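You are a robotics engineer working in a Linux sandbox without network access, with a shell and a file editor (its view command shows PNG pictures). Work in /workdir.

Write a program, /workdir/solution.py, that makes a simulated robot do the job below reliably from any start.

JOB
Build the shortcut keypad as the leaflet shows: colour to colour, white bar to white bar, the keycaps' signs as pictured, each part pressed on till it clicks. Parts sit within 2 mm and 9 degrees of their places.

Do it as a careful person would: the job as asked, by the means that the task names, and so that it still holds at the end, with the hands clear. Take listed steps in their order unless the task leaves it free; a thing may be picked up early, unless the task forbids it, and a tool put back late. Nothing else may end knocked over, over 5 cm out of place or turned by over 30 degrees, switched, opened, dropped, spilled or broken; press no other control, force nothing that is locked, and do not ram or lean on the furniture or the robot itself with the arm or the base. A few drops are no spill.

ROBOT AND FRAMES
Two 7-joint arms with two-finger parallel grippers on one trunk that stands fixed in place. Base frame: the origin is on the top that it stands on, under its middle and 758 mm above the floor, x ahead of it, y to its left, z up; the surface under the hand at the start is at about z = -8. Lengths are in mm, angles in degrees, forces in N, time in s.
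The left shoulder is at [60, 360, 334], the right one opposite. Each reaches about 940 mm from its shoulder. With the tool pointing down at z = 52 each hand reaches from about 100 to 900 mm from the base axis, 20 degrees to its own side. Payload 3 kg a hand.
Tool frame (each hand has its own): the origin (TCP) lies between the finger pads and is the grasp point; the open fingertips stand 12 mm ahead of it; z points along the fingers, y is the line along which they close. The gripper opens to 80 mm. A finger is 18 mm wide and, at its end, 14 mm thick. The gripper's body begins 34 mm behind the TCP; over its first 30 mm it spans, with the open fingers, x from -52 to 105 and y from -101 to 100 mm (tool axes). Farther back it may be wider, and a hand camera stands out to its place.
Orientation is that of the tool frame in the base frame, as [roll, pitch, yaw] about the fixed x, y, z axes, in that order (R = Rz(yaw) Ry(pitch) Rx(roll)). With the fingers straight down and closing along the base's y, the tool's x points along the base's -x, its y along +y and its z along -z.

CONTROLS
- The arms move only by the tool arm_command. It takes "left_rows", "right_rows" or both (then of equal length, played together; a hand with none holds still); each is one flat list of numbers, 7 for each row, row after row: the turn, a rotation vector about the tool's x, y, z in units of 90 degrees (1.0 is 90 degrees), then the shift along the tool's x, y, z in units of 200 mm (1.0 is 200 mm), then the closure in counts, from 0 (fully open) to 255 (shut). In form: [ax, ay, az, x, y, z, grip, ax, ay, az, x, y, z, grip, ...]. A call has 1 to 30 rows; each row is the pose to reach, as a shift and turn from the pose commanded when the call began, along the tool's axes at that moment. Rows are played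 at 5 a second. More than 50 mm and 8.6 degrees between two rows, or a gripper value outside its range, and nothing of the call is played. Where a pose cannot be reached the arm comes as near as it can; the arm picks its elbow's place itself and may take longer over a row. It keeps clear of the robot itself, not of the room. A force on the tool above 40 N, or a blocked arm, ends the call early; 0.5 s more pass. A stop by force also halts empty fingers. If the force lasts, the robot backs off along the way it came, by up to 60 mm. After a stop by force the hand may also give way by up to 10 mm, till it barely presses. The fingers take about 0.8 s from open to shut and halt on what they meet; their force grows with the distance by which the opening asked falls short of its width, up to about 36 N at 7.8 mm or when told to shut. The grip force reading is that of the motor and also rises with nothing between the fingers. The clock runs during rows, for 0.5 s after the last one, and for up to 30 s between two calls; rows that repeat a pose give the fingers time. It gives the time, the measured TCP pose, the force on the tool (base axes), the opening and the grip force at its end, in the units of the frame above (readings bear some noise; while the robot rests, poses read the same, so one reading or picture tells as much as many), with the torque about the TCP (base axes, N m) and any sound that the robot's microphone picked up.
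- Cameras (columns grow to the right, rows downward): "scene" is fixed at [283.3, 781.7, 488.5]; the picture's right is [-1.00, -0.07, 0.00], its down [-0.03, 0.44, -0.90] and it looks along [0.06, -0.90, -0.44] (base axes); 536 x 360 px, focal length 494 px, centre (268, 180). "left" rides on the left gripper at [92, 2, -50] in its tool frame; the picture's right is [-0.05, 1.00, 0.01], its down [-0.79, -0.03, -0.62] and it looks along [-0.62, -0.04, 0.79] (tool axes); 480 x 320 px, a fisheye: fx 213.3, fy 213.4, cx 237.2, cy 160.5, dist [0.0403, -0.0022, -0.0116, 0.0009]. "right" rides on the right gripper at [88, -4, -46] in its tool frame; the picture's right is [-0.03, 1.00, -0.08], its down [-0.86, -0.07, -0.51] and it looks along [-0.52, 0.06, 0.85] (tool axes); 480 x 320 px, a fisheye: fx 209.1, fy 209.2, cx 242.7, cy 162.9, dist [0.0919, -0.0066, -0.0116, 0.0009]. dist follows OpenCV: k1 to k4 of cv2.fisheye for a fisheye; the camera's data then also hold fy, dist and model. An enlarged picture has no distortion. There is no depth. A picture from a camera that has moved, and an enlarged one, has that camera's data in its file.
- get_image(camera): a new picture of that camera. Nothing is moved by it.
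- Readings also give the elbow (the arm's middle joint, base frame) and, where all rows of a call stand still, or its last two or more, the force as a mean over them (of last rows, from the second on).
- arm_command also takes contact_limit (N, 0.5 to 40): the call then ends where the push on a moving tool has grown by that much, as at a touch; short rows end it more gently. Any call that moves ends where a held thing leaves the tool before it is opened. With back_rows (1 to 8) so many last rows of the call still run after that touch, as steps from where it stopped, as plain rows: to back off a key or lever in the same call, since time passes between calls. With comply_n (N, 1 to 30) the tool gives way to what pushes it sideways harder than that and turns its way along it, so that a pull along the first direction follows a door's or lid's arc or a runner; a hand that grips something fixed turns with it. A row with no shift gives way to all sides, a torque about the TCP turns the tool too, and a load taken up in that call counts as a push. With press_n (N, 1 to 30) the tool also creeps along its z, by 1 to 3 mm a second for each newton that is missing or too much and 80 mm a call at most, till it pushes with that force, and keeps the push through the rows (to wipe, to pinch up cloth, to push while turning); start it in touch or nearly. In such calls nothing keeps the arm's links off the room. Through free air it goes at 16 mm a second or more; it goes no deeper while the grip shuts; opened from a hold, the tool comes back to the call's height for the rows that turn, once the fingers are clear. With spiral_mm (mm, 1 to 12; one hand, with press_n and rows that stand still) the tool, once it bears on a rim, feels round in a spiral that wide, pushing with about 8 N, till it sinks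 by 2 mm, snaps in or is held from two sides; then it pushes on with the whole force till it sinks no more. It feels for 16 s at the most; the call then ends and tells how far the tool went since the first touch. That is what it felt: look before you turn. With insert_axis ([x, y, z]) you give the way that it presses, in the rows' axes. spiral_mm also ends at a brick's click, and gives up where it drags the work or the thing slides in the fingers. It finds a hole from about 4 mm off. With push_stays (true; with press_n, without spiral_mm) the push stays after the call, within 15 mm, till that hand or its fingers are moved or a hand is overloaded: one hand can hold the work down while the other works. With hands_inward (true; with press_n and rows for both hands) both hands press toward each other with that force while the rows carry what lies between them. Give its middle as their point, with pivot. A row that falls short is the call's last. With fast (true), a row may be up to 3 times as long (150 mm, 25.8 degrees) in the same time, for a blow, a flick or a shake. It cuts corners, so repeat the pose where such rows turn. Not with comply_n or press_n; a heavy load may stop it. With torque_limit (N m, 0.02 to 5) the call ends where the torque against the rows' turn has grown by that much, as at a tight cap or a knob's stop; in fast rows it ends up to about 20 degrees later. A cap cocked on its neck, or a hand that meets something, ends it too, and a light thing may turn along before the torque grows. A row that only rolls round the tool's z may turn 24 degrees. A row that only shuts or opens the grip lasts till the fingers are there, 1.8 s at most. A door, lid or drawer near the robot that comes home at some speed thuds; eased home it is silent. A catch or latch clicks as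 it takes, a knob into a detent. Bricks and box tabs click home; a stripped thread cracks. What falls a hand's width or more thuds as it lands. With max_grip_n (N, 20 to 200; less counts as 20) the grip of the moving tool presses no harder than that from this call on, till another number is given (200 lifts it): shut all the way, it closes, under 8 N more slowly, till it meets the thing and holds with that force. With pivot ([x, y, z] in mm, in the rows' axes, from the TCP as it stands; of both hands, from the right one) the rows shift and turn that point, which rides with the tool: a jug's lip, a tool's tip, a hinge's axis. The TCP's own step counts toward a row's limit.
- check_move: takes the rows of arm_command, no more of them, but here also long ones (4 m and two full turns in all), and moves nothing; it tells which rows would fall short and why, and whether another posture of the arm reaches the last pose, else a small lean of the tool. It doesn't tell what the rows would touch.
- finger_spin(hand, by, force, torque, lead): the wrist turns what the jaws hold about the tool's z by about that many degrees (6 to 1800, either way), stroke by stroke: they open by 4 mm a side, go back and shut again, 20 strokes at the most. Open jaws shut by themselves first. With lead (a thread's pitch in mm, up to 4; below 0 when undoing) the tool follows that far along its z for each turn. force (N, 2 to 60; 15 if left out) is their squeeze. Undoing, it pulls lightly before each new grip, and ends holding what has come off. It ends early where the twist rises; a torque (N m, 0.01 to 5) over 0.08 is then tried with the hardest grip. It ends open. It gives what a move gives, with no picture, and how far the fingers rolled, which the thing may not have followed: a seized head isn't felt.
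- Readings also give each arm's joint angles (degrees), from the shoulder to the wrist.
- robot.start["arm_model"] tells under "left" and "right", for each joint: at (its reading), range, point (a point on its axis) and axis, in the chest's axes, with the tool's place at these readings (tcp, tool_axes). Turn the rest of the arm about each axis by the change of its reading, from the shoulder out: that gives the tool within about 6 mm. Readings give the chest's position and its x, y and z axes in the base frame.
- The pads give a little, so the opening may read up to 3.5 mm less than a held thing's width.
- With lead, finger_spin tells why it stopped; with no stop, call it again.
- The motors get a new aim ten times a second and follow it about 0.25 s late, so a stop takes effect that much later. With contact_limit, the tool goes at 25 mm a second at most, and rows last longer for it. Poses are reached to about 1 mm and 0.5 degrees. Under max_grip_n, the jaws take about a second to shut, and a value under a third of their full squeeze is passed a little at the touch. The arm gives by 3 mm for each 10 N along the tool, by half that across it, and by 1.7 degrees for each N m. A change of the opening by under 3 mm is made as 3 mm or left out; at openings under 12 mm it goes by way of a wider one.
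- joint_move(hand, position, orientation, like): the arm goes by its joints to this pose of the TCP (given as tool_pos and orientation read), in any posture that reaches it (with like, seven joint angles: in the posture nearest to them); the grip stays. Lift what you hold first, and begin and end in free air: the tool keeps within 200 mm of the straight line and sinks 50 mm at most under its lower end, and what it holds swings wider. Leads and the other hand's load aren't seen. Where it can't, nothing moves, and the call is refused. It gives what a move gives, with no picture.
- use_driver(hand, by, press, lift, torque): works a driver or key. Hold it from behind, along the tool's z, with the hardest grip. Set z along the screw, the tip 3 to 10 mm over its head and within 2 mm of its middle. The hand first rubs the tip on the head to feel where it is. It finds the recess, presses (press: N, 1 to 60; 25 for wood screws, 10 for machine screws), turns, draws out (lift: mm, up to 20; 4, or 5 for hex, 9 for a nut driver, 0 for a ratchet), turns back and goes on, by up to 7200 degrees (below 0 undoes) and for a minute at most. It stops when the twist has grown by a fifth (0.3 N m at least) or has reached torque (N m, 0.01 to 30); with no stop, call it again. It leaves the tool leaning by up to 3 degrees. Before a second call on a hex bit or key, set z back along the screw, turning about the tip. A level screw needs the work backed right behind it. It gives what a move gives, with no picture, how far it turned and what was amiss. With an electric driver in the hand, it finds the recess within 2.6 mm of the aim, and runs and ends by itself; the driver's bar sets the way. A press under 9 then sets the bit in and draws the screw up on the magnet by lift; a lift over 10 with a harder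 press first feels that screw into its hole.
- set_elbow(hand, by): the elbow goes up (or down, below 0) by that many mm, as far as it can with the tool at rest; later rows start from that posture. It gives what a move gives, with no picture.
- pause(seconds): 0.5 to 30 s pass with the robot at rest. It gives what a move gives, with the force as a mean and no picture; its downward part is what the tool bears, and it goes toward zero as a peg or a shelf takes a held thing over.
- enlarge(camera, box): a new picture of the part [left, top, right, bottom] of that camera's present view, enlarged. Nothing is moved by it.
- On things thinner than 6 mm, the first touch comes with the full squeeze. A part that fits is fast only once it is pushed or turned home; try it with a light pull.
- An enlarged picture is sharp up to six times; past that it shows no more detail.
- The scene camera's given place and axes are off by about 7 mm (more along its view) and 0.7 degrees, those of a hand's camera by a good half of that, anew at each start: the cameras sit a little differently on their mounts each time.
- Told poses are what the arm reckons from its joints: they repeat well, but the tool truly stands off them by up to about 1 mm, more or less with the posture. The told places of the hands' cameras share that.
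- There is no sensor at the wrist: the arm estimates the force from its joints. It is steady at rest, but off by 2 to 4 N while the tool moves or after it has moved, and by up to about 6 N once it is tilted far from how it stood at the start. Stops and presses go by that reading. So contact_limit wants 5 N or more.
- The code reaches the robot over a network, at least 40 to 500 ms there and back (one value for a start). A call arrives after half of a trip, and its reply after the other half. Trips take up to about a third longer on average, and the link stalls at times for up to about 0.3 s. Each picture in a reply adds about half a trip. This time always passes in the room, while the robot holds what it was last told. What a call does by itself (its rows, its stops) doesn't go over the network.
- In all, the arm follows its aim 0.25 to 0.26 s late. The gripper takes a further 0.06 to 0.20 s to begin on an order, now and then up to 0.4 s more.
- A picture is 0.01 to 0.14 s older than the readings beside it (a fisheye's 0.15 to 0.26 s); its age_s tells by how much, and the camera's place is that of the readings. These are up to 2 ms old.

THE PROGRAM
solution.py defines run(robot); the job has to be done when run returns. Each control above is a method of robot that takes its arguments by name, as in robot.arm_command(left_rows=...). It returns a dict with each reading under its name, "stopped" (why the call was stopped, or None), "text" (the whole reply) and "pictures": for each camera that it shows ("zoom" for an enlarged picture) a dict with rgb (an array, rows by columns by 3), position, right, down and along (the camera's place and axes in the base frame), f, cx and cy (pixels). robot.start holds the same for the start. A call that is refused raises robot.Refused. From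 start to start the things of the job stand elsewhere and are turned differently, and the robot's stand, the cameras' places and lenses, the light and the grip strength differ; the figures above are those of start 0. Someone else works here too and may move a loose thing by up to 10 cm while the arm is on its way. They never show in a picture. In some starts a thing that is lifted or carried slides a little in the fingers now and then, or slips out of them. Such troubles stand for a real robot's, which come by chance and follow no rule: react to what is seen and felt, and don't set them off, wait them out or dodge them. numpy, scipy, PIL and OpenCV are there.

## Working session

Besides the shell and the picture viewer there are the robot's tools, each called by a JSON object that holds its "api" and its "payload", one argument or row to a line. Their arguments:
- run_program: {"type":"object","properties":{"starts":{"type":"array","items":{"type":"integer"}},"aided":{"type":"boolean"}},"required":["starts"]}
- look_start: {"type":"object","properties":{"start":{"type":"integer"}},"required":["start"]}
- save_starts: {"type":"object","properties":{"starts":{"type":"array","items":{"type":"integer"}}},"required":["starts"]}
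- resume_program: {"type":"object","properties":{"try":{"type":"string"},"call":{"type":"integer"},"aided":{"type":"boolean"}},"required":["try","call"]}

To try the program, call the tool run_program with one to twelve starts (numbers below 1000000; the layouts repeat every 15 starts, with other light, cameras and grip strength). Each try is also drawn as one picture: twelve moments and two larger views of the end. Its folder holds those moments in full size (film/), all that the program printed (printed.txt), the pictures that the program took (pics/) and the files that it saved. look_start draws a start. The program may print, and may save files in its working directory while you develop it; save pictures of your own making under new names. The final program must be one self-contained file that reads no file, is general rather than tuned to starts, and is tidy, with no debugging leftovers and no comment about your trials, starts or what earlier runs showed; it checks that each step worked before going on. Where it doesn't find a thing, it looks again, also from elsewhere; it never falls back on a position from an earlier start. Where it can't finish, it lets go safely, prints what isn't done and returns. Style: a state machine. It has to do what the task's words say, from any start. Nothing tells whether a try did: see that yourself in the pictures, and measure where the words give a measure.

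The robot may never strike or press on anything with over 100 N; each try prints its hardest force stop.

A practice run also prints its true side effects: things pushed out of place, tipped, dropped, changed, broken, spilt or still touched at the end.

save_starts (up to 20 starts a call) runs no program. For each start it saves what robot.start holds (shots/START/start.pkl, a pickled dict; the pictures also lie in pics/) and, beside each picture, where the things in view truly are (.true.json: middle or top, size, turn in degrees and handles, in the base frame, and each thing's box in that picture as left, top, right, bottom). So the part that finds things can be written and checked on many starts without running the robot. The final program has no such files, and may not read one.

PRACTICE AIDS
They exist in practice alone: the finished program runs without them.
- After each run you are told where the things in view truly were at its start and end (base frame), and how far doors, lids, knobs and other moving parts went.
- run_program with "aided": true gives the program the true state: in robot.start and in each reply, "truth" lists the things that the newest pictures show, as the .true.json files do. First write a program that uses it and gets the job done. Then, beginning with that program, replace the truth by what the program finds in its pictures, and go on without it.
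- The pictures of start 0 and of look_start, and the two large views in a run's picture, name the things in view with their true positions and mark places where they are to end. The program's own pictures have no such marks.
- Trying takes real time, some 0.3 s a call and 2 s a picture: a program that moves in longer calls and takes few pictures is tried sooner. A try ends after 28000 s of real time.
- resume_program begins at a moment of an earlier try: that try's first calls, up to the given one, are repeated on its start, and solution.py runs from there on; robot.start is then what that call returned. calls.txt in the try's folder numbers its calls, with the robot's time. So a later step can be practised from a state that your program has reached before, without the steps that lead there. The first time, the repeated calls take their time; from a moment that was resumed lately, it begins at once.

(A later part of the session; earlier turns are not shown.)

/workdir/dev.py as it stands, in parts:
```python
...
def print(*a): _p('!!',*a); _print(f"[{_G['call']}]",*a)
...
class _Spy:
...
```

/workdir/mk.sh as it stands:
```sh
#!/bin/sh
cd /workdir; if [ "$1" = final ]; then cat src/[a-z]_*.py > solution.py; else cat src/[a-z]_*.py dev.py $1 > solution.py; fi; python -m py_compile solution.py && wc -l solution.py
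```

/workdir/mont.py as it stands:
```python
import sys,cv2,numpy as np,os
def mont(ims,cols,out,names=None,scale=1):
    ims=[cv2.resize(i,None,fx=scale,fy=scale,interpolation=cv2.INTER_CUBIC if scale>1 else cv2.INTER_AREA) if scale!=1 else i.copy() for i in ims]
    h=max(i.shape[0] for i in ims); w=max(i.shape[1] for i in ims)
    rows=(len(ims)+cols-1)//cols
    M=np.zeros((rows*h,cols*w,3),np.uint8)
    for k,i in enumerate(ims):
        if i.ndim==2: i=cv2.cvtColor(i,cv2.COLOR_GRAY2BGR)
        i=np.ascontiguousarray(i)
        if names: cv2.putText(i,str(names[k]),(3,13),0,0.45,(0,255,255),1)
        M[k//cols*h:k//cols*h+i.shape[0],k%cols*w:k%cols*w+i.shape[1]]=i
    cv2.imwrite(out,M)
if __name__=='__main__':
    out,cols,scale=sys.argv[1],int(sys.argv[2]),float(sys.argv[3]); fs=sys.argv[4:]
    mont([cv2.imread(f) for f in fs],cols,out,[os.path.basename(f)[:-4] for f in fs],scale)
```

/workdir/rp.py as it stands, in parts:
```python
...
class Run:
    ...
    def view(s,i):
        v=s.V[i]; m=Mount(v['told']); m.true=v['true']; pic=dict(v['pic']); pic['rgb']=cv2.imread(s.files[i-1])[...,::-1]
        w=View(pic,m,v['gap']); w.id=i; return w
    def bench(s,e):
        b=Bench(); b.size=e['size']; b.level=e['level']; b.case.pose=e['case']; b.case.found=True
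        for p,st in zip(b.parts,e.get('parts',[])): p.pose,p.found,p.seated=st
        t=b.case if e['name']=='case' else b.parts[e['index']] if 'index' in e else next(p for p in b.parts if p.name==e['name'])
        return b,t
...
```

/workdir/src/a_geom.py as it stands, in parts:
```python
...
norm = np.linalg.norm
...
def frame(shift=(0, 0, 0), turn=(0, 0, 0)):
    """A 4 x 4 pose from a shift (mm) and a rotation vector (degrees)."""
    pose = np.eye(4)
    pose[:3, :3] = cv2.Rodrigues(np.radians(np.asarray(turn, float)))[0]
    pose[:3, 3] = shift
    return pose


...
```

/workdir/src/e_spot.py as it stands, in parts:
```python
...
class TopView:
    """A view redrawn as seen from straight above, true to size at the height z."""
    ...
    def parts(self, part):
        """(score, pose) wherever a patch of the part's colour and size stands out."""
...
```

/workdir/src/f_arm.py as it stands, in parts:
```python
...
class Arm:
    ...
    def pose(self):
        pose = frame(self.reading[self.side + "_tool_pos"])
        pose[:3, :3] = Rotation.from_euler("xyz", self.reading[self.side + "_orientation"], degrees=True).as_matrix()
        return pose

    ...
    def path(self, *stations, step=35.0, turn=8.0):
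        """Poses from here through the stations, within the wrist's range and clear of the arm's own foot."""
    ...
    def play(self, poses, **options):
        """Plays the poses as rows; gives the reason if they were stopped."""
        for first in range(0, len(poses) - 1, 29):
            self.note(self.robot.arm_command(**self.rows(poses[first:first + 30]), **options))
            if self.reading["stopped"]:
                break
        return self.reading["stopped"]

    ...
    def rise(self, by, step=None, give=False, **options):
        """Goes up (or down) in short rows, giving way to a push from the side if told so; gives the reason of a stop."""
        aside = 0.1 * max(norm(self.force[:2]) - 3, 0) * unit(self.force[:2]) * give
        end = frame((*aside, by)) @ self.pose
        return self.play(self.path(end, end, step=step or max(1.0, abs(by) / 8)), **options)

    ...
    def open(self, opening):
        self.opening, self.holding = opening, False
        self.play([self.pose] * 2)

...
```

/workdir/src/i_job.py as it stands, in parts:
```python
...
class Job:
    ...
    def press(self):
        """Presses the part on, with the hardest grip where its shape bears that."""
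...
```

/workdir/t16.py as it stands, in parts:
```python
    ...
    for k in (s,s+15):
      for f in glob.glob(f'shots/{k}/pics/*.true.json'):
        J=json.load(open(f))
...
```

View /workdir/v/m.png

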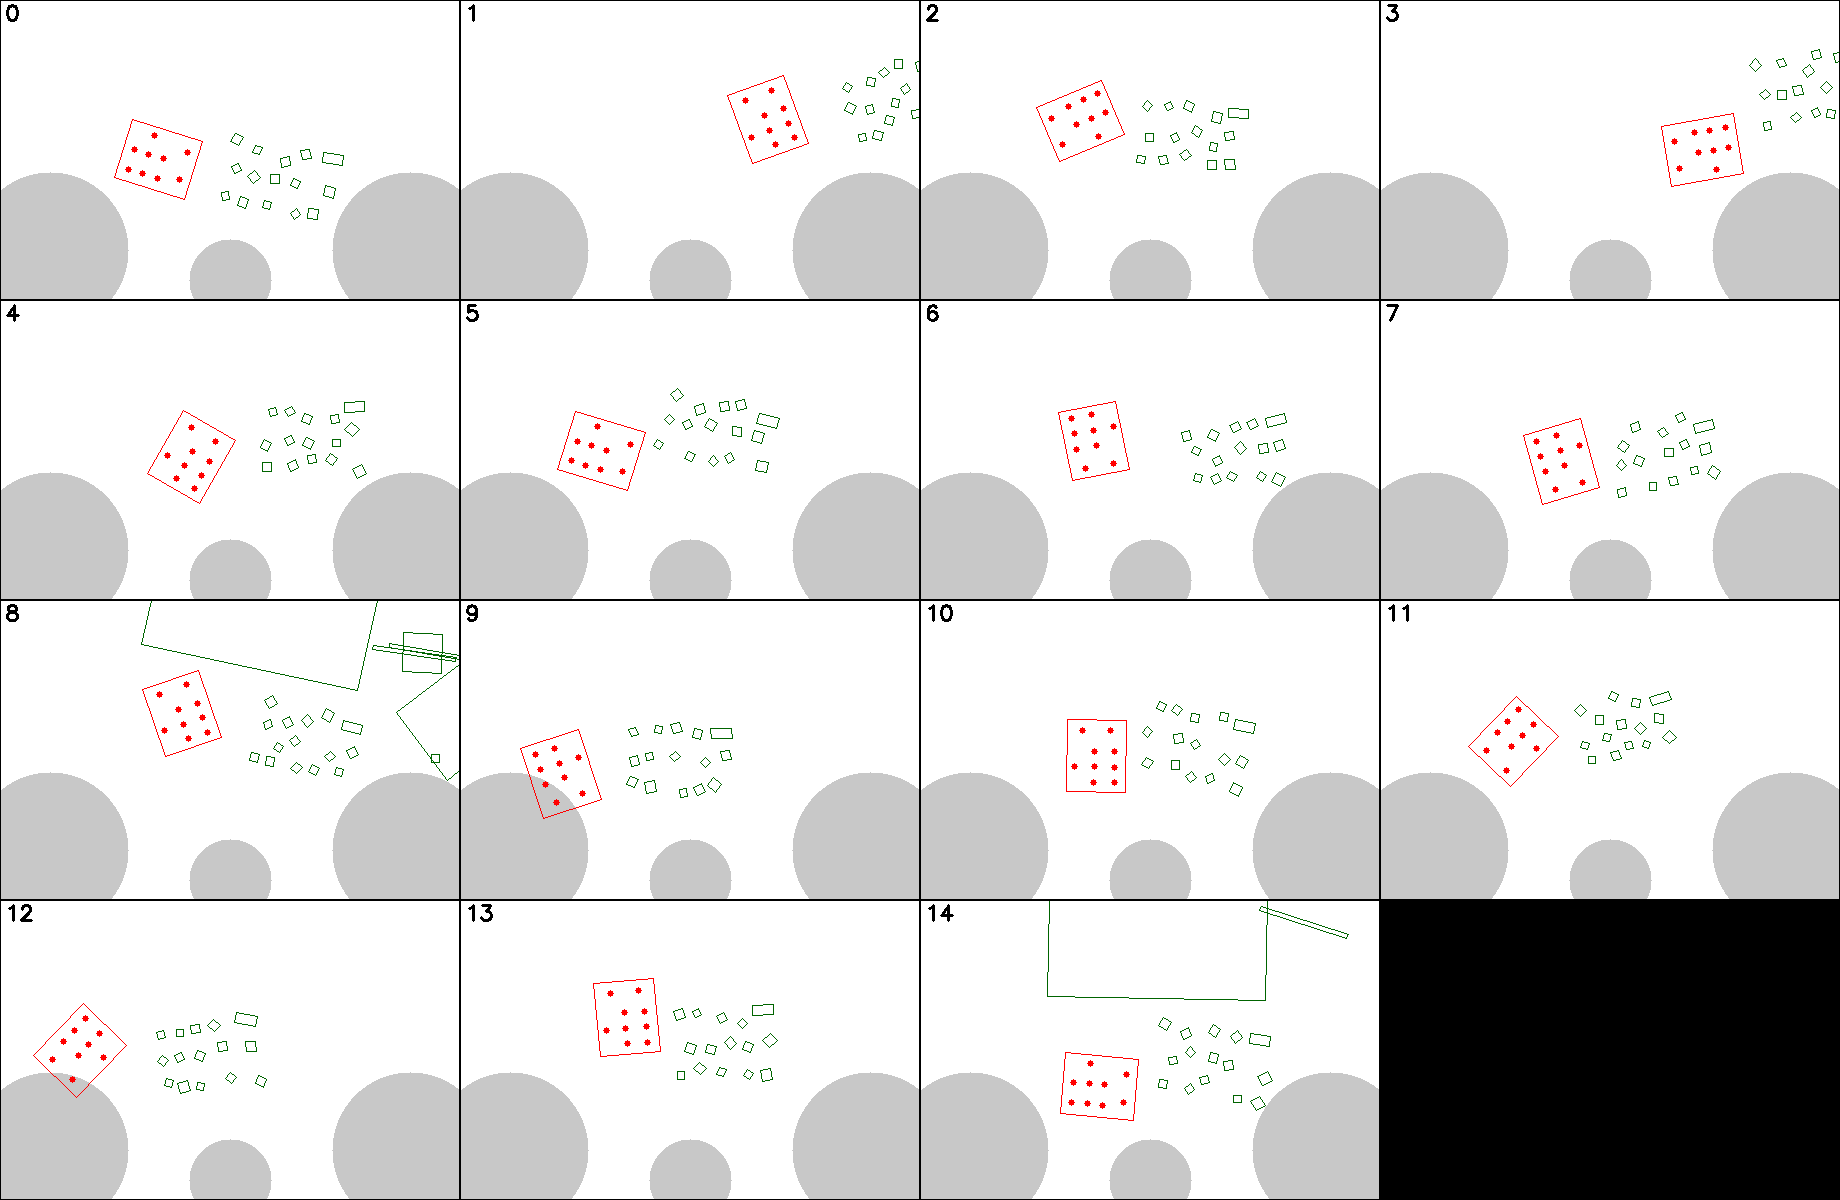

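```bash
cd /workdir && sed -n 60,72p runs/031_start54/calls.txt | cut -c1-120; cat > x4.py <<'E'
def run(robot):
    spy=_Spy(robot); arm=Arm(spy,'right'); arm.opening=0
    def case(r): return [(t['centre'],t['yaw']) for t in (r.get('truth') or []) if 'case' in t['name']]
    for force in (8,16):
        arm.press(force,0)
        for k in range(3):
            end=frame((4,-3,-max(force-arm.force[2],0)/3.3))@arm.pose
            arm.play(arm.path(end,end,step=2))
            print(force,arm.pose[:3,3],arm.force,case(robot.get_image(camera='right')))
    arm.rise(60)
E
./mk.sh x4.py
```

```text
60 76.3 s arm_command
61 77.9 s set_elbow
62 80.5 s arm_command
63 82.6 s arm_command
64 84.8 s arm_command
65 87.0 s arm_command
66 89.9 s arm_command
67 92.1 s arm_command
68 94.4 s arm_command
69 94.6 s check_move
70 94.9 s check_move
71 101.7 s arm_command
72 103.5 s arm_command
1749 solution.py
```

{"api": "resume_program", "payload": {
  "try": "031_start54",
  "call": 66,
  "aided": true
}}

```text
start 54: the program crashed; ended at 90 s after 0 calls; force stops 0; side effects: kp case is still touched; picture: runs/032_start54/film.png
truly, at the start (base frame, mm): keypad case middle [212.0, 258.0, 7.0], turned -162.0 degrees; red key switch middle [296.0, 113.0, 22.0], turned -158.0 degrees; red keycap middle [292.0, -15.0, 20.0], turned 76.0 degrees; green key switch middle [247.0, 81.0, 22.0], turned -86.0 degrees; green keycap middle [238.0, 111.0, 20.0], turned -167.0 degrees; yellow key switch middle [235.0, -31.0, 22.0], turned -134.0 degrees; yellow keycap middle [304.0, 27.0, 20.0], turned 106.0 degrees; blue key switch middle [174.0, 13.0, 22.0], turned -176.0 degrees; blue keycap middle [249.0, -72.0, 20.0], turned 11.0 degrees; orange key switch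 middle [247.0, 30.0, 22.0], turned 43.0 degrees; orange keycap middle [196.0, 115.0, 20.0], turned 155.0 degrees; purple key switch middle [301.0, 63.0, 22.0], turned 82.0 degrees; purple keycap middle [181.0, -19.0, 20.0], turned 23.0 degrees; volume knob middle [190.0, -49.0, 22.0], turned -128.0 degrees; volume knob middle [186.0, 79.0, 22.0], turned -169.0 degrees; display middle [293.0, -63.0, 22.0], turned 92.0 degrees
truly, at the end (base frame, mm): keypad case middle [212.0, 258.0, 7.0], turned -162.0 degrees; red key switch middle [296.0, 113.0, 22.0], turned -158.0 degrees; red keycap middle [292.0, -15.0, 20.0], turned 76.0 degrees; green key switch middle [247.0, 81.0, 22.0], turned -86.0 degrees; green keycap middle [238.0, 111.0, 20.0], turned -167.0 degrees; yellow key switch middle [235.0, -31.0, 22.0], turned -134.0 degrees; yellow keycap middle [304.0, 27.0, 20.0], turned 106.0 degrees; blue key switch middle [174.0, 13.0, 22.0], turned -176.0 degrees; blue keycap middle [249.0, -72.0, 20.0], turned 11.0 degrees; orange key switch middle [247.0, 30.0, 22.0], turned 43.0 degrees; orange keycap middle [196.0, 115.0, 20.0], turned 155.0 degrees; purple key switch middle [301.0, 63.0, 22.0], turned 82.0 degrees; purple keycap middle [181.0, -19.0, 20.0], turned 23.0 degrees; volume knob middle [190.0, -49.0, 22.0], turned -128.0 degrees; volume knob middle [186.0, 79.0, 22.0], turned -169.0 degrees; display middle [293.0, -63.0, 22.0], turned 92.0 degrees
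Traceback (most recent call last):
  File "solution.py", line 1741, in run
    spy=_Spy(robot); arm=Arm(spy,'right'); arm.opening=0
                         ~~~^^^^^^^^^^^^^
  File "solution.py", line 621, in __init__
    self.lens = robot.start["pictures"][side]
                ~~~~~~~~~~~~~~~~~~~~~~~^^^^^^
KeyError: 'right'
```

```bash
cd /workdir && sed -i 's/    spy=_Spy(robot); arm=Arm(spy,.right.); arm.opening=0/    robot.start["pictures"]["right"]=robot.get_image(camera="right")["pictures"]["right"]\n&/' x4.py && ./mk.sh x4.py
```

```text
1750 solution.py
```

{"api": "resume_program", "payload": {
  "try": "031_start54",
  "call": 66,
  "aided": true
}}

```text
start 54: the program ran to its end; ended at 108 s after 16 calls; force stops 0; side effects: none; picture: runs/033_start54/film.png
truly, at the start (base frame, mm): keypad case middle [212.0, 258.0, 7.0], turned -162.0 degrees; red key switch middle [296.0, 113.0, 22.0], turned -158.0 degrees; red keycap middle [292.0, -15.0, 20.0], turned 76.0 degrees; green key switch middle [247.0, 81.0, 22.0], turned -86.0 degrees; green keycap middle [238.0, 111.0, 20.0], turned -167.0 degrees; yellow key switch middle [235.0, -31.0, 22.0], turned -134.0 degrees; yellow keycap middle [304.0, 27.0, 20.0], turned 106.0 degrees; blue key switch middle [174.0, 13.0, 22.0], turned -176.0 degrees; blue keycap middle [249.0, -72.0, 20.0], turned 11.0 degrees; orange key switch middle [247.0, 30.0, 22.0], turned 43.0 degrees; orange keycap middle [196.0, 115.0, 20.0], turned 155.0 degrees; purple key switch middle [301.0, 63.0, 22.0], turned 82.0 degrees; purple keycap middle [181.0, -19.0, 20.0], turned 23.0 degrees; volume knob middle [190.0, -49.0, 22.0], turned -128.0 degrees; volume knob middle [186.0, 79.0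, 22.0], turned -169.0 degrees; display middle [293.0, -63.0, 22.0], turned 92.0 degrees
truly, at the end (base frame, mm): keypad case middle [228.0, 250.0, 7.0], turned -163.0 degrees; red key switch middle [296.0, 113.0, 22.0], turned -158.0 degrees; red keycap middle [292.0, -15.0, 20.0], turned 76.0 degrees; green key switch middle [247.0, 81.0, 22.0], turned -86.0 degrees; green keycap middle [238.0, 111.0, 20.0], turned -167.0 degrees; yellow key switch middle [235.0, -31.0, 22.0], turned -134.0 degrees; yellow keycap middle [304.0, 27.0, 20.0], turned 106.0 degrees; blue key switch middle [174.0, 13.0, 22.0], turned -176.0 degrees; blue keycap middle [249.0, -72.0, 20.0], turned 11.0 degrees; orange key switch middle [247.0, 30.0, 22.0], turned 43.0 degrees; purple key switch middle [301.0, 63.0, 22.0], turned 82.0 degrees; purple keycap middle [181.0, -19.0, 20.0], turned 23.0 degrees; volume knob middle [190.0, -49.0, 22.0], turned -128.0 degrees; volume knob middle [186.0, 79.0, 22.0], turned -169.0 degrees; display middle [293.0, -63.0, 22.0], turned 92.0 degrees; keypad parts board middle [235.0, 25.0, 5.0], turned -88.0 degrees
[1] 8 [242.3 235.1  22. ] [-3.   1.8  4.4] [([212.0, 258.0, 7.0], -162.0)]
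[2] 8 [245.3 232.3  22.4] [-4.3  2.9  7.1] [([212.0, 258.0, 7.0], -162.0)]
[3] 8 [249.  229.6  22.3] [-5.3  2.9  6.4] [([213.0, 258.0, 7.0], -162.0)]
[6] 16 [257.1 226.9  22. ] [-0.1  1.1 13.7] [([221.0, 255.0, 7.0], -163.0)]
[7] 16 [257.1 226.8  22.1] [-7.3  7.1 14.2] [([221.0, 255.0, 7.0], -163.0)]
[8] 16 [264.2 221.7  22.1] [-0.1  1.4 16.8] [([228.0, 250.0, 7.0], -163.0)]
```

```bash
cd /workdir && cat runs/031_start59/printed.txt | cut -c1-200; grep -n "blue switch" runs/031_start59/log.txt | grep -v "==" | sed -e 's/  */ /g' | cut -c1-150 | head -30; grep -n "PART blue keycap" runs/031_start59/log.txt | head -3; grep "PLAN" runs/031_start59/log.txt | cut -c1-160
```

```text
[324] Setback in choose: there is no safe way to take the blue switch
[332] Setback in choose: there is no safe way to take the blue switch
[566] Not fitted: blue switch, yellow keycap, green keycap, red keycap, purple keycap, orange keycap, blue keycap, knob, knob
['calibrate', 'survey', 'calibrate', 'survey', 'survey', 'survey', 'survey', 'survey', 'survey', 'survey', 'survey', 'survey', 'survey', 'survey', 'survey'] pics 210 real 505
82: find v16 blue switch q=0.19 [ 296.29 -131.13 19.63][ 0. 0. -0.8] d [-0.05 -0.1 -0.17][ 0. 0. -0.8] hue 0.01
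83: find v16 blue switch q=0.88 [255.75 -81.64 20.65][ 0. 0. 134.9] d [-2.58 -0.61 0.85][ 0. 0. 134.9] hue 0.00
84: find v19 blue switch q=0.50 [ 369.62 -123.02 19.42][ 0. -0. 179.2] d [-2.71 0.01 -0.38][ 0. -0. 179.2] hue 0.05
85: find v18 blue switch q=0.88 [397.61 29.48 20.06][ 0. -0. -13.1] d [ 1.27 -1.49 0.26][ 0. -0. -13.1] hue 0.08
139: PART blue switch True [397.61 29.48 20.06][ 0. -0. -13.1]
469:!! Setback in choose: there is no safe way to take the blue switch
474: find v81 blue switch q=0.31 [ 298.26 -128.48 17.86][ 0. -0. 145.] d [ 2.23 1.75 -1.94][ 0. -0. 145.] hue 0.00
475: find v81 blue switch q=0.82 [255.1 -81.27 20.01][ -0. 0. -44.9] d [-2.92 0.96 0.21][ -0. 0. -44.9] hue 0.00
476: find v82 blue switch q=0.50 [ 367.84 -121.43 20.5 ][ 0. -0. 174.5] d [-2.19 0.81 0.7 ][ 0. -0. 174.5] hue 0.05
477: find v83 blue switch q=0.37 [396.21 26.57 21.66][ 0. 0. -11.] d [ 0.18 -1.2 1.86][ 0. 0. -11.] hue 0.20
484: PART blue switch True [ 367.84 -121.43 20.5 ][ 0. -0. 174.5]
493:!! Setback in choose: there is no safe way to take the blue switch
498: find v85 blue switch q=0.22 [ 296.02 -129.11 22.57][ 0. 0. -125.] d [0.23 0.88 2.77][ 0. 0. -125.] hue 0.01
499: find v85 blue switch q=0.83 [254.71 -81.63 20.77][ 0. 0. 134.9] d [-3.08 0.36 0.97][ 0. 0. 134.9] hue 0.00
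500: find v86 blue switch q=0.42 [ 368.51 -121.35 19.47][ 0. 0. -0.4] d [-1.28 0.64 -0.33][ 0. 0. -0.4] hue 0.20
501: find v87 blue switch q=0.39 [395.91 28.46 20.53][ 0. -0. -3.2] d [ 0.11 -1.54 0.73][ 0. -0. -3.2] hue 0.19
503: find v89 blue switch q=0.28 [ 296.86 -129.18 20.36][ -0. 0. -123.5] d [2.34 0.12 0.56][ -0. 0. -123.5] hue 0.01
504: find v89 blue switch q=0.73 [255.12 -81.35 19.52][ 0. -0. 136.] d [-3.39 -0.06 -0.28][ 0. -0. 136.] hue 0.00
505: find v90 blue switch q=0.38 [ 369.99 -119.96 18.36][ 0. -0. -9.2] d [-0.52 1.33 -1.44][ 0. -0. -9.2] hue 0.19
506: find v91 blue switch q=0.38 [396.19 25.46 21.4 ][ -0. -0. -15.1] d [-0.33 -1.25 1.6 ][ -0. -0. -15.1] hue 0.20
508: find v93 blue switch q=0.18 [ 296.22 -130.8 19.13][ 0. -0. 2.5] d [ 0.39 0.2 -0.67][ 0. -0. 2.5] hue 0.02
509: find v93 blue switch q=0.82 [255.19 -81.31 19.33][ -0. 0. -45.3] d [-2.64 -0.3 -0.47][ -0. 0. -45.3] hue 0.00
510: find v94 blue switch q=0.45 [ 367.87 -121.3 20.79][ 0. 0. 175.1] d [-1.96 -0.3 0.99][ 0. 0. 175.1] hue 0.06
511: find v95 blue switch q=0.39 [396.35 26.84 20.97][ 0. -0. -9.8] d [ 0.52 -2.16 1.17][ 0. -0. -9.8] hue 0.17
518: PART blue switch False [ 367.84 -121.43 20.5 ][ 0. -0. 174.5]
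530: find v97 blue switch q=0.22 [ 297.33 -130.04 21.49][ 0. -0. 54.9] d [2.41 1.5 1.69][ 0. -0. 54.9] hue 0.01
531: find v97 blue switch q=0.80 [254.64 -81.85 20.99][ 0. 0. 134.7] d [-2.28 -0.31 1.19][ 0. 0. 134.7] hue 0.00
532: find v98 blue switch q=0.46 [ 368.41 -121.47 19.59][ 0. 0. -0.2] d [-2.51 2.07 -0.21][ 0. 0. -0.2] hue 0.19
534: find v100 blue switch q=0.30 [ 297.68 -129.48 20.6 ][-0. 0. 56.2] d [0.44 1.94 0.8 ][-0. 0. 56.2] hue 0.01
535: find v100 blue switch q=0.72 [255.23 -81.12 19.21][ 0. 0. 136.7] d [-2.01 0.3 -0.59][ 0. 0. 136.7] hue 0.00
145:   PART blue keycap True [ 298.37 -129.17   18.98][ -0.   0. 145.]
490:   PART blue keycap True [ 298.37 -129.17   18.98][ -0.   0. 145.]
524:   PART blue keycap True [ 298.37 -129.17   18.98][ -0.   0. 145.]
   PLAN cost 4.9 right yaw 0 rest None grasp -0/12 twist -83 radius 262 hand 39 fingers [45.09  0.78]
   PLAN cost 0.1 right yaw 0 rest None grasp 0/0 twist 60 radius 359 hand 71 fingers [24.43 16.17]
   PLAN cost 0.0 right yaw 0 rest None grasp 0/0 twist 15 radius 307 hand 99 fingers [24.43 15.85]
   PLAN cost 0.7 right yaw 0 rest None grasp 0/0 twist 0 radius 287 hand 78 fingers [24.43 14.27]
   PLAN cost 6.0 left yaw 0 rest None grasp 0/0 twist 36 radius 545 hand 99 fingers [24.43 21.16]
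   PLAN cost 0.0 left yaw 0 rest None grasp 0/0 twist 36 radius 545 hand 99 fingers [24.41 21.17]
   PLAN cost 0.0 left yaw 0 rest None grasp -0/0 twist -54 radius 545 hand 99 fingers [24.41  4.11]
   PLAN cost 0.4 left yaw 0 rest None grasp 0/0 twist 126 radius 545 hand 99 fingers [24.41  4.11]
   PLAN cost 0.6 left yaw 0 rest None grasp 0/12 twist 36 radius 543 hand 99 fingers [24.41 23.04]
   PLAN cost 1.4 left yaw 0 rest None grasp 0/12 twist 117 radius 443 hand 84 fingers [19.41  1.65]
```

```bash
cd /workdir && sed -n 133,147p runs/031_start59/log.txt; grep -n "25[3-7]\.[0-9]* *-8[0-3]\." runs/031_start59/log.txt | head -8 | sed -e 's/  */ /g'; python - <<'E'
exec(open('rp.py').read())
r=Run('031_start59')
ims=[r.files[i-1] for i in (15,16,18,19,81,83)]
import subprocess
subprocess.run(['python','mont.py','v/m.png','3','1.0']+ims)
E
```

```text
   PART display True [ 280.8  -220.79   17.72][-0.  -0.  83.7]
   PART yellow switch True [192.6  -26.36  20.25][-0.  -0.  83.4]
   PART green switch True [182.56 -78.84  19.26][ -0.   -0.  -53.8]
   PART red switch True [ 199.91 -109.2    20.41][  0.   -0.  106.1]
   PART purple switch True [ 162.51 -174.98   20.98][ -0.    0.  -88.2]
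   PART orange switch True [238.94 -46.32  19.26][-0.  -0.   5.3]
   PART blue switch True [397.61  29.48  20.06][  0.   -0.  -13.1]
   PART yellow keycap True [ 285.16 -173.66   22.54][ -0.    0.  128.3]
   PART green keycap True [ 243.91 -127.01   18.92][   0.    -0.  -102.2]
   PART red keycap True [293.52 -72.28  16.15][ 0.  -0.  24.8]
   PART purple keycap True [ 229.04 -157.18   20.67][-0.   0.   2.6]
   PART orange keycap True [312.93 -29.71  18.27][ 0.  -0.  57.9]
   PART blue keycap True [ 298.37 -129.17   18.98][ -0.   0. 145.]
   PART knob True [257.   -76.95  18.87][ 0. -0. -0.]
   PART knob True [ 153.06 -215.8    20.45][-0.  0.  0.]
83: find v16 blue switch q=0.88 [255.75 -81.64 20.65][ 0. 0. 134.9] d [-2.58 -0.61 0.85][ 0. 0. 134.9] hue 0.00
106: find v16 blue keycap q=0.45 [256.56 -81.8 20.19][ -0. -0. 135.] d [-1.78 -0.77 0.39][ -0. -0. 135.] hue 0.01
475: find v81 blue switch q=0.82 [255.1 -81.27 20.01][ -0. 0. -44.9] d [-2.92 0.96 0.21][ -0. 0. -44.9] hue 0.00
499: find v85 blue switch q=0.83 [254.71 -81.63 20.77][ 0. 0. 134.9] d [-3.08 0.36 0.97][ 0. 0. 134.9] hue 0.00
504: find v89 blue switch q=0.73 [255.12 -81.35 19.52][ 0. -0. 136.] d [-3.39 -0.06 -0.28][ 0. -0. 136.] hue 0.00
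509: find v93 blue switch q=0.82 [255.19 -81.31 19.33][ -0. 0. -45.3] d [-2.64 -0.3 -0.47][ -0. 0. -45.3] hue 0.00
531: find v97 blue switch q=0.80 [254.64 -81.85 20.99][ 0. 0. 134.7] d [-2.28 -0.31 1.19][ 0. 0. 134.7] hue 0.00
535: find v100 blue switch q=0.72 [255.23 -81.12 19.21][ 0. 0. 136.7] d [-2.01 0.3 -0.59][ 0. 0. 136.7] hue 0.00
```

View /workdir/v/m.png

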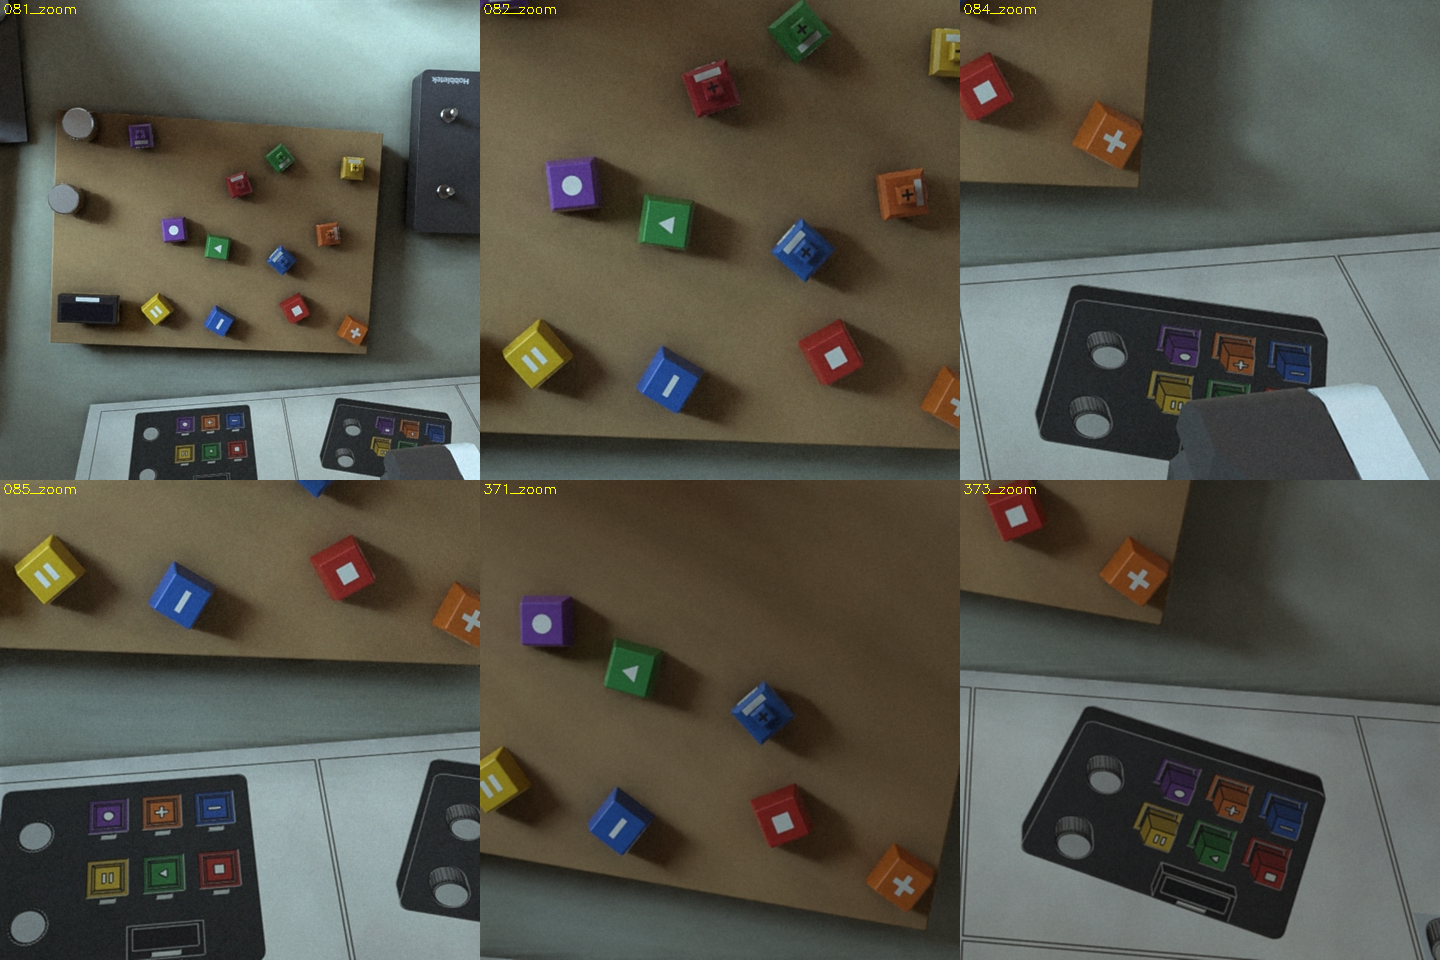

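```bash
cd /workdir && sed -n 55,132p runs/031_start59/log.txt | grep "knob\|display" | sed -e 's/  */ /g' | cut -c1-70 | awk '!s[$0]++'; python - <<'E'
exec(open('rp.py').read())
import os
# score rank of true knobs in first survey of each run
for d in sorted(glob.glob('runs/029*')+glob.glob('runs/031*')+glob.glob('runs/027*')):
    r=Run(d[5:]); E=[e for e in r.log if e['state']=='survey']
    if not E: continue
    e=E[0]; b,_=r.bench(e); top=TopView(r.view(e['view']-1),b.level+12)
    s=int(d.split('start')[1])%15
    import json
    T=[]
    for k in (s,s+15):
      for f in glob.glob(f'shots/{k}/pics/*.true.json'):
        for t in json.load(open(f))['things']:
            if t['name'] in('volume knob','display') and 'centre' in t and not any(norm(np.subtract(t['centre'][:2],c[1][:2]))<15 for c in T): T.append((t['name'],t['centre']))
    o=d[5:]
    for n,c in T:
        p=b.parts[-1 if 'knob' in n else 0]; sp=sorted(top.parts(p),key=lambda s:-s[0])
        k=[(i,round(float(sc),2)) for i,(sc,po) in enumerate(sp) if norm(po[:2,3]-c[:2])<14]
        q=[round(x['q'],2) for x in E if x['name']==p.name and norm(x['pose'][:2,3]-c[:2])<6 and x['view']<e['view']+12]
        o+=f' | {n[-4:]} {k[:1]} q{max(q,default=0)}'
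    fq=[round(x['q'],2) for x in E if x['name']=='knob' and all(norm(x['pose'][:2,3]-c[:2])>8 for n,c in T) and x['view']<e['view']+12]
    print(o,'false',max(fq,default=0))
E
```

```text
 find v19 display q=0.36 [ 366.71 -130.14 21.46][ -0. 0. -90.2] d [-11
 find v20 display q=0.30 [ 183.54 -261.77 19.88][ 0. -0. -1.7] d [-14.
 find v21 display q=0.29 [ 184.23 -263.63 21.7 ][-0. 0. -7.9] d [ 9.89
 find v22 display q=0.36 [ 145.12 -254.43 20. ][ 0. 0. -0.] d [-9.21 8
 find v23 display q=0.40 [ 362.6 -154.5 22.26][-0. -0. 87.9] d [-3.73 
 find v24 display q=0.23 [385.67 -43.09 16.43][ 0. 0. -16.1] d [-16.67
 find v18 display q=0.35 [390.08 -10.21 17.99][-0. 0. -9.9] d [15.75 -
 find v22 display q=0.31 [ 155.28 -207.37 17.47][ -0. 0. -111.5] d [ 0
 find v16 knob q=0.29 [ 298.82 -118.95 19.23][-0. 0. 0.] d [ 0.48 0.08
 find v16 knob q=0.39 [257. -76.95 18.87][ 0. -0. -0.] d [-1.33 -3.92 
 find v16 knob q=0.25 [ 296.09 -129.23 19.55][ 0. -0. -0.] d [-6.24 9.
 find v17 knob q=0.42 [ 286.21 -209.39 20.51][-0. -0. 0.] d [ 3.87 -2.
 find v20 knob q=0.28 [ 278.86 -231.52 18.96][ 0. -0. -0.] d [-3.48 5.
 find v19 knob q=0.25 [ 373.38 -119.76 21.5 ][ 0. -0. -0.] d [-8.96 -6
 find v18 knob q=0.37 [390.08 28.84 20.38][-0. -0. 0.] d [ 5.74 -6.13 
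 find v17 knob q=0.40 [ 204.12 -229.83 20.22][-0. 0. -0.] d [ 1.78 -2.
 find v21 knob q=0.73 [ 153.06 -215.8 20.45][-0. 0. 0.] d [-1.28 1.23 
 find v21 knob q=0.31 [ 154.43 -266.59 20.61][ 0. 0. -0.] d [0.09 0.45
 find v18 knob q=0.29 [378.75 -32.86 19.62][ 0. -0. -0.] d [-9.59 0.17
 find v19 knob q=0.30 [406.1 -46.3 18.71][ 0. -0. -0.] d [-4.24 8.73 -Traceback (most recent call last):
  File "<stdin>", line 5, in <module>
  File "<string>", line 8, in __init__
FileNotFoundError: [Errno 2] No such file or directory: 'runs/027_start17/fits.pkl'
```

```bash
cd /workdir && cat > t17.py <<'E'
exec(open('rp.py').read())
import os,json
def truth(s):
    T=[]
    for k in (s%15,s%15+15):
      for f in glob.glob(f'shots/{k}/pics/*.true.json'):
        for t in json.load(open(f))['things']:
            if t['name'] in('volume knob','display') and 'centre' in t and not any(norm(np.subtract(t['centre'][:2],c[1][:2]))<15 for c in T): T.append((t['name'],t['centre']))
    return T
ims=[]
for d in sorted(glob.glob('runs/*')):
    if not os.path.exists(d+'/fits.pkl'): continue
    try: r=Run(d[5:])
    except Exception: continue
    E=[e for e in r.log if e['state']=='survey']
    if not E: continue
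    e=E[0]; b,_=r.bench(e); top=TopView(r.view(e['view']-1),b.level+12)
    T=truth(int(d.split('start')[1]))
    o=d[5:]
    for n,c in sorted(T):
        p=b.parts[-1 if 'knob' in n else 0]; sp=sorted(top.parts(p),key=lambda s:-s[0])
        k=[(i,round(float(sc),2),round(float(norm(po[:2,3]-c[:2])))) for i,(sc,po) in enumerate(sp) if norm(po[:2,3]-c[:2])<18]
        q=[round(x['q'],2) for x in E if x['name']==p.name and norm(x['pose'][:2,3]-c[:2])<6 and x['view']<e['view']+12]
        o+=f' | {n[-4:]} {k[:1]} q{max(q,default=0)}'
    fq=[round(x['q'],2) for x in E if x['name']=='knob' and all(norm(x['pose'][:2,3]-c[:2])>8 for n,c in T) and x['view']<e['view']+12]
    print(o,'false',max(fq,default=0))
E
python t17.py; python - <<'E'
exec(open('/workdir/rp.py').read())
r=Run('031_start59')
import subprocess
subprocess.run(['python','mont.py','v/m.png','3','1.0']+[r.files[i-1] for i in (17,20,21)])
E
```

```text
014_start17 | play [(3, 0.54, 5)] q0.68 | knob [(0, 0.55, 4)] q0.52 | knob [(6, 0.43, 4)] q0.58 false 0.3
015_start17 | play [(2, 0.56, 4)] q0.68 | knob [(0, 0.55, 4)] q0.45 | knob [(5, 0.43, 4)] q0.61 false 0.3
018_start15 | play [(5, 0.53, 2)] q0.83 | knob [(3, 0.54, 2)] q0.75 | knob [(0, 0.61, 1)] q0.71 false 0.44
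018_start17 | play [(1, 0.55, 5)] q0.79 | knob [(0, 0.55, 4)] q0.49 | knob [(5, 0.42, 4)] q0.72 false 0.33
020_start15 | play [(3, 0.56, 0)] q0.86 | knob [(3, 0.55, 3)] q0.71 | knob [(0, 0.57, 1)] q0.6 false 0.43
020_start16 | play [(0, 0.56, 3)] q0.86 | knob [(3, 0.49, 4)] q0.74 | knob [(5, 0.49, 2)] q0.46 false 0.43
020_start19 | play [(2, 0.51, 2)] q0.87 | knob [(3, 0.48, 2)] q0.4 | knob [(2, 0.5, 5)] q0.66 false 0.34
023_start16 | play [(1, 0.57, 2)] q0.87 | knob [(3, 0.49, 5)] q0.84 | knob [(4, 0.49, 1)] q0.81 false 0.47
023_start18 | play [(1, 0.57, 1)] q0.66 | knob [(0, 0.53, 3)] q0.42 | knob [(6, 0.48, 3)] q0.67 false 0.3
023_start19 | play [(2, 0.51, 2)] q0.83 | knob [(4, 0.48, 3)] q0.57 | knob [(3, 0.5, 5)] q0.4 false 0.36
023_start20 | play [(3, 0.56, 12)] q0.75 | knob [(5, 0.51, 2)] q0.37 | knob [(3, 0.53, 4)] q0.44 false 0.41
023_start21 | play [(4, 0.51, 10)] q0.92 | knob [(0, 0.54, 6)] q0.48 | knob [(4, 0.53, 2)] q0.42 false 0.35
023_start30 | play [(5, 0.52, 1)] q0.86 | knob [(1, 0.56, 4)] q0.67 | knob [(0, 0.6, 2)] q0.66 false 0.27
029_start31 | play [(1, 0.54, 4)] q0.92 | knob [(3, 0.47, 4)] q0.43 | knob [(5, 0.41, 3)] q0.78 false 0.34
029_start33 | play [(2, 0.55, 3)] q0.88 | knob [(1, 0.52, 4)] q0.45 | knob [(5, 0.43, 2)] q0.44 false 0.39
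029_start35 | play [(2, 0.56, 16)] q0.92 | knob [(5, 0.42, 2)] q0.48 | knob [(4, 0.46, 3)] q0.77 false 0.44
029_start37 | play [(2, 0.57, 8)] q0.8 | knob [(3, 0.51, 3)] q0.64 | knob [(2, 0.54, 7)] q0.58 false 0.44
029_start39 | play [(1, 0.55, 1)] q0.87 | knob [(4, 0.5, 4)] q0.81 | knob [(0, 0.54, 1)] q0.83 false 0.53
029_start42 | play [(4, 0.47, 11)] q0.87 | knob [(2, 0.54, 1)] q0.72 | knob [(18, 0.3, 6)] q0 false 0.34
031_start45 | play [(4, 0.54, 2)] q0.89 | knob [(0, 0.59, 4)] q0.37 | knob [(10, 0.28, 2)] q0.6 false 0.37
031_start46 | play [(1, 0.57, 1)] q0.91 | knob [(4, 0.45, 4)] q0.4 | knob [(10, 0.3, 2)] q0.6 false 0.42
031_start53 | play [(2, 0.57, 14)] q0.85 | knob [(13, 0.37, 4)] q0 | knob [(5, 0.42, 3)] q0.66 false 0.41
031_start54 | play [(3, 0.56, 4)] q0.82 | knob [(4, 0.51, 2)] q0.43 | knob [(0, 0.58, 3)] q0.45 false 0.47
031_start55 | play [(2, 0.52, 16)] q0.87 | knob [(7, 0.44, 4)] q0.68 | knob [(1, 0.52, 3)] q0.47 false 0.35
031_start56 | play [(0, 0.56, 6)] q0.9 | knob [(0, 0.53, 4)] q0.43 | knob [(6, 0.43, 2)] q0.78 false 0.33
031_start57 | play [(2, 0.54, 2)] q0.82 | knob [(7, 0.39, 0)] q0.66 | knob [(5, 0.44, 2)] q0.41 false 0.35
031_start58 | play [(3, 0.55, 4)] q0.92 | knob [(24, 0.3, 2)] q0 | knob [(12, 0.36, 4)] q0 false 0.45
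031_start59 | play [(2, 0.53, 13)] q0.86 | knob [(8, 0.38, 2)] q0.73 | knob [(7, 0.4, 3)] q0.4 false 0.42
```

View /workdir/v/m.png

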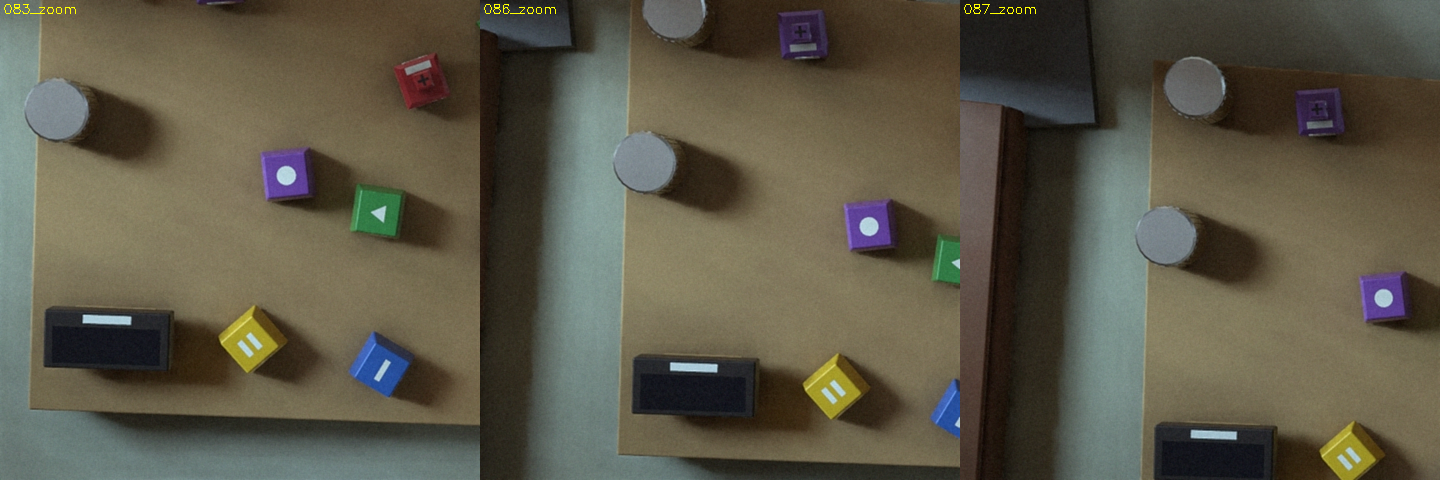

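```bash
cd /workdir && cat runs/031_start53/printed.txt | cut -c1-150; grep "find_held.*blue keycap\|PLAN" runs/031_start53/log.txt | tail -18 | sed -e 's/  */ /g' | cut -c1-140; F=$(ls runs/031_start53/o*_{carry,align}_blue_keycap.jpg | sort | head -6); python mont.py v/m.png 3 1.0 $F
```

```text
[302] Setback in grip: the way down to the blue switch is blocked
[525] Setback in carry: the blue keycap is not seen in the fingers
[551] Setback in align: the blue keycap is not seen in the fingers
[576] Setback in align: the blue keycap is not seen in the fingers
[601] Setback in align: the blue keycap is not seen in the fingers
[627] Setback in align: the blue keycap is not seen in the fingers
[762] The keypad is built.
['calibrate', 'survey', 'set_down:blue switch', 'set_down:blue keycap', 'set_down:blue keycap', 'set_down:blue keycap', 'set_down:blue keycap', 'set_d
 find_held v150 blue keycap q=0.49 [294.12 44.83 37.72][-0. -0.2 18.5] d [-0.46 -0.12 -0.09][ 0.1 0.1 -0. ] hue 0.03
 PLAN cost 0.0 left yaw 0 rest None grasp 37/0 twist -13 radius 537 hand 48 fingers [31.94 99. ]
 find_held v154 blue keycap q=0.59 [296.07 45.85 37.15][-0.1 0.3 18.5] d [0.23 0.01 0.02][0.2 0.2 0.3] hue 0.03
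 find_held v156 blue keycap q=0.45 [295.08 46.01 24.36][ 0.1 0.5 18.6] d [0.21 0.2 0.14][0.3 0.1 0.1] hue 0.05
 PLAN cost 0.0 left yaw 0 rest None grasp 37/0 twist 32 radius 538 hand 44 fingers [31.94 99. ]
 find_held v160 blue keycap q=0.57 [294.88 46.16 36.91][-0.4 0.1 18.3] d [-0.22 0.47 -0.12][-0. -0. -0.2] hue 0.02
 find_held v162 blue keycap q=0.47 [295. 45.91 23.97][-0.3 0.1 18.5] d [0.11 0.14 0.06][ 0.1 -0.1 0.1] hue 0.05
 PLAN cost 0.0 left yaw 0 rest None grasp 37/0 twist 77 radius 536 hand 68 fingers [31.94 99. ]
 find_held v166 blue keycap q=0.58 [295.67 45.22 37.06][ 0.3 0.3 18.7] d [ 0.16 -0.11 -0.08][0.5 0.1 0.3] hue 0.03
 find_held v168 blue keycap q=0.46 [294.14 44.36 24.54][-18.5 8.6 9.6] d [-1.03 -1.4 0. ][-16.8 11. -7.9] hue 0.04
 PLAN cost 0.0 left yaw 180 rest None grasp 37/0 twist -59 radius 536 hand 39 fingers [31.94 99. ]
 find_held v172 blue keycap q=0.56 [295.43 45.7 38.06][ -1.1 -0. -161.4] d [ 0.13 -0.09 -0.08][-0.4 -0.4 0.1] hue 0.02
 find_held v174 blue keycap q=0.45 [295.07 45.89 24.27][ -0.3 0.2 -161.6] d [-0.24 -0.18 0.15][-0.1 0.1 0.2] hue 0.05
 PLAN cost 0.0 left yaw 180 rest None grasp -37/0 twist 48 radius 538 hand 49 fingers [31.94 99. ]
 find_held v178 blue keycap q=0.98 [294.7 46.41 37.29][ -0.1 -0.7 -161.7] d [ 0.16 -0.84 -0.33][ 0.3 0. -0.3] hue 0.00
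 find_held v180 blue keycap q=0.98 [295.05 45.75 23.19][ -0.4 -0.2 -161.2] d [ 0.21 -0.17 -0.15][ 0.1 -0.2 0.5] hue 0.00
 PLAN cost 0.1 left yaw 330 rest None grasp 0/0 twist 109 radius 617 hand 28 fingers [28.86 99. ]
 PLAN cost 0.1 left yaw 330 rest None grasp 0/0 twist 101 radius 532 hand 23 fingers [28.86 99. ]
```

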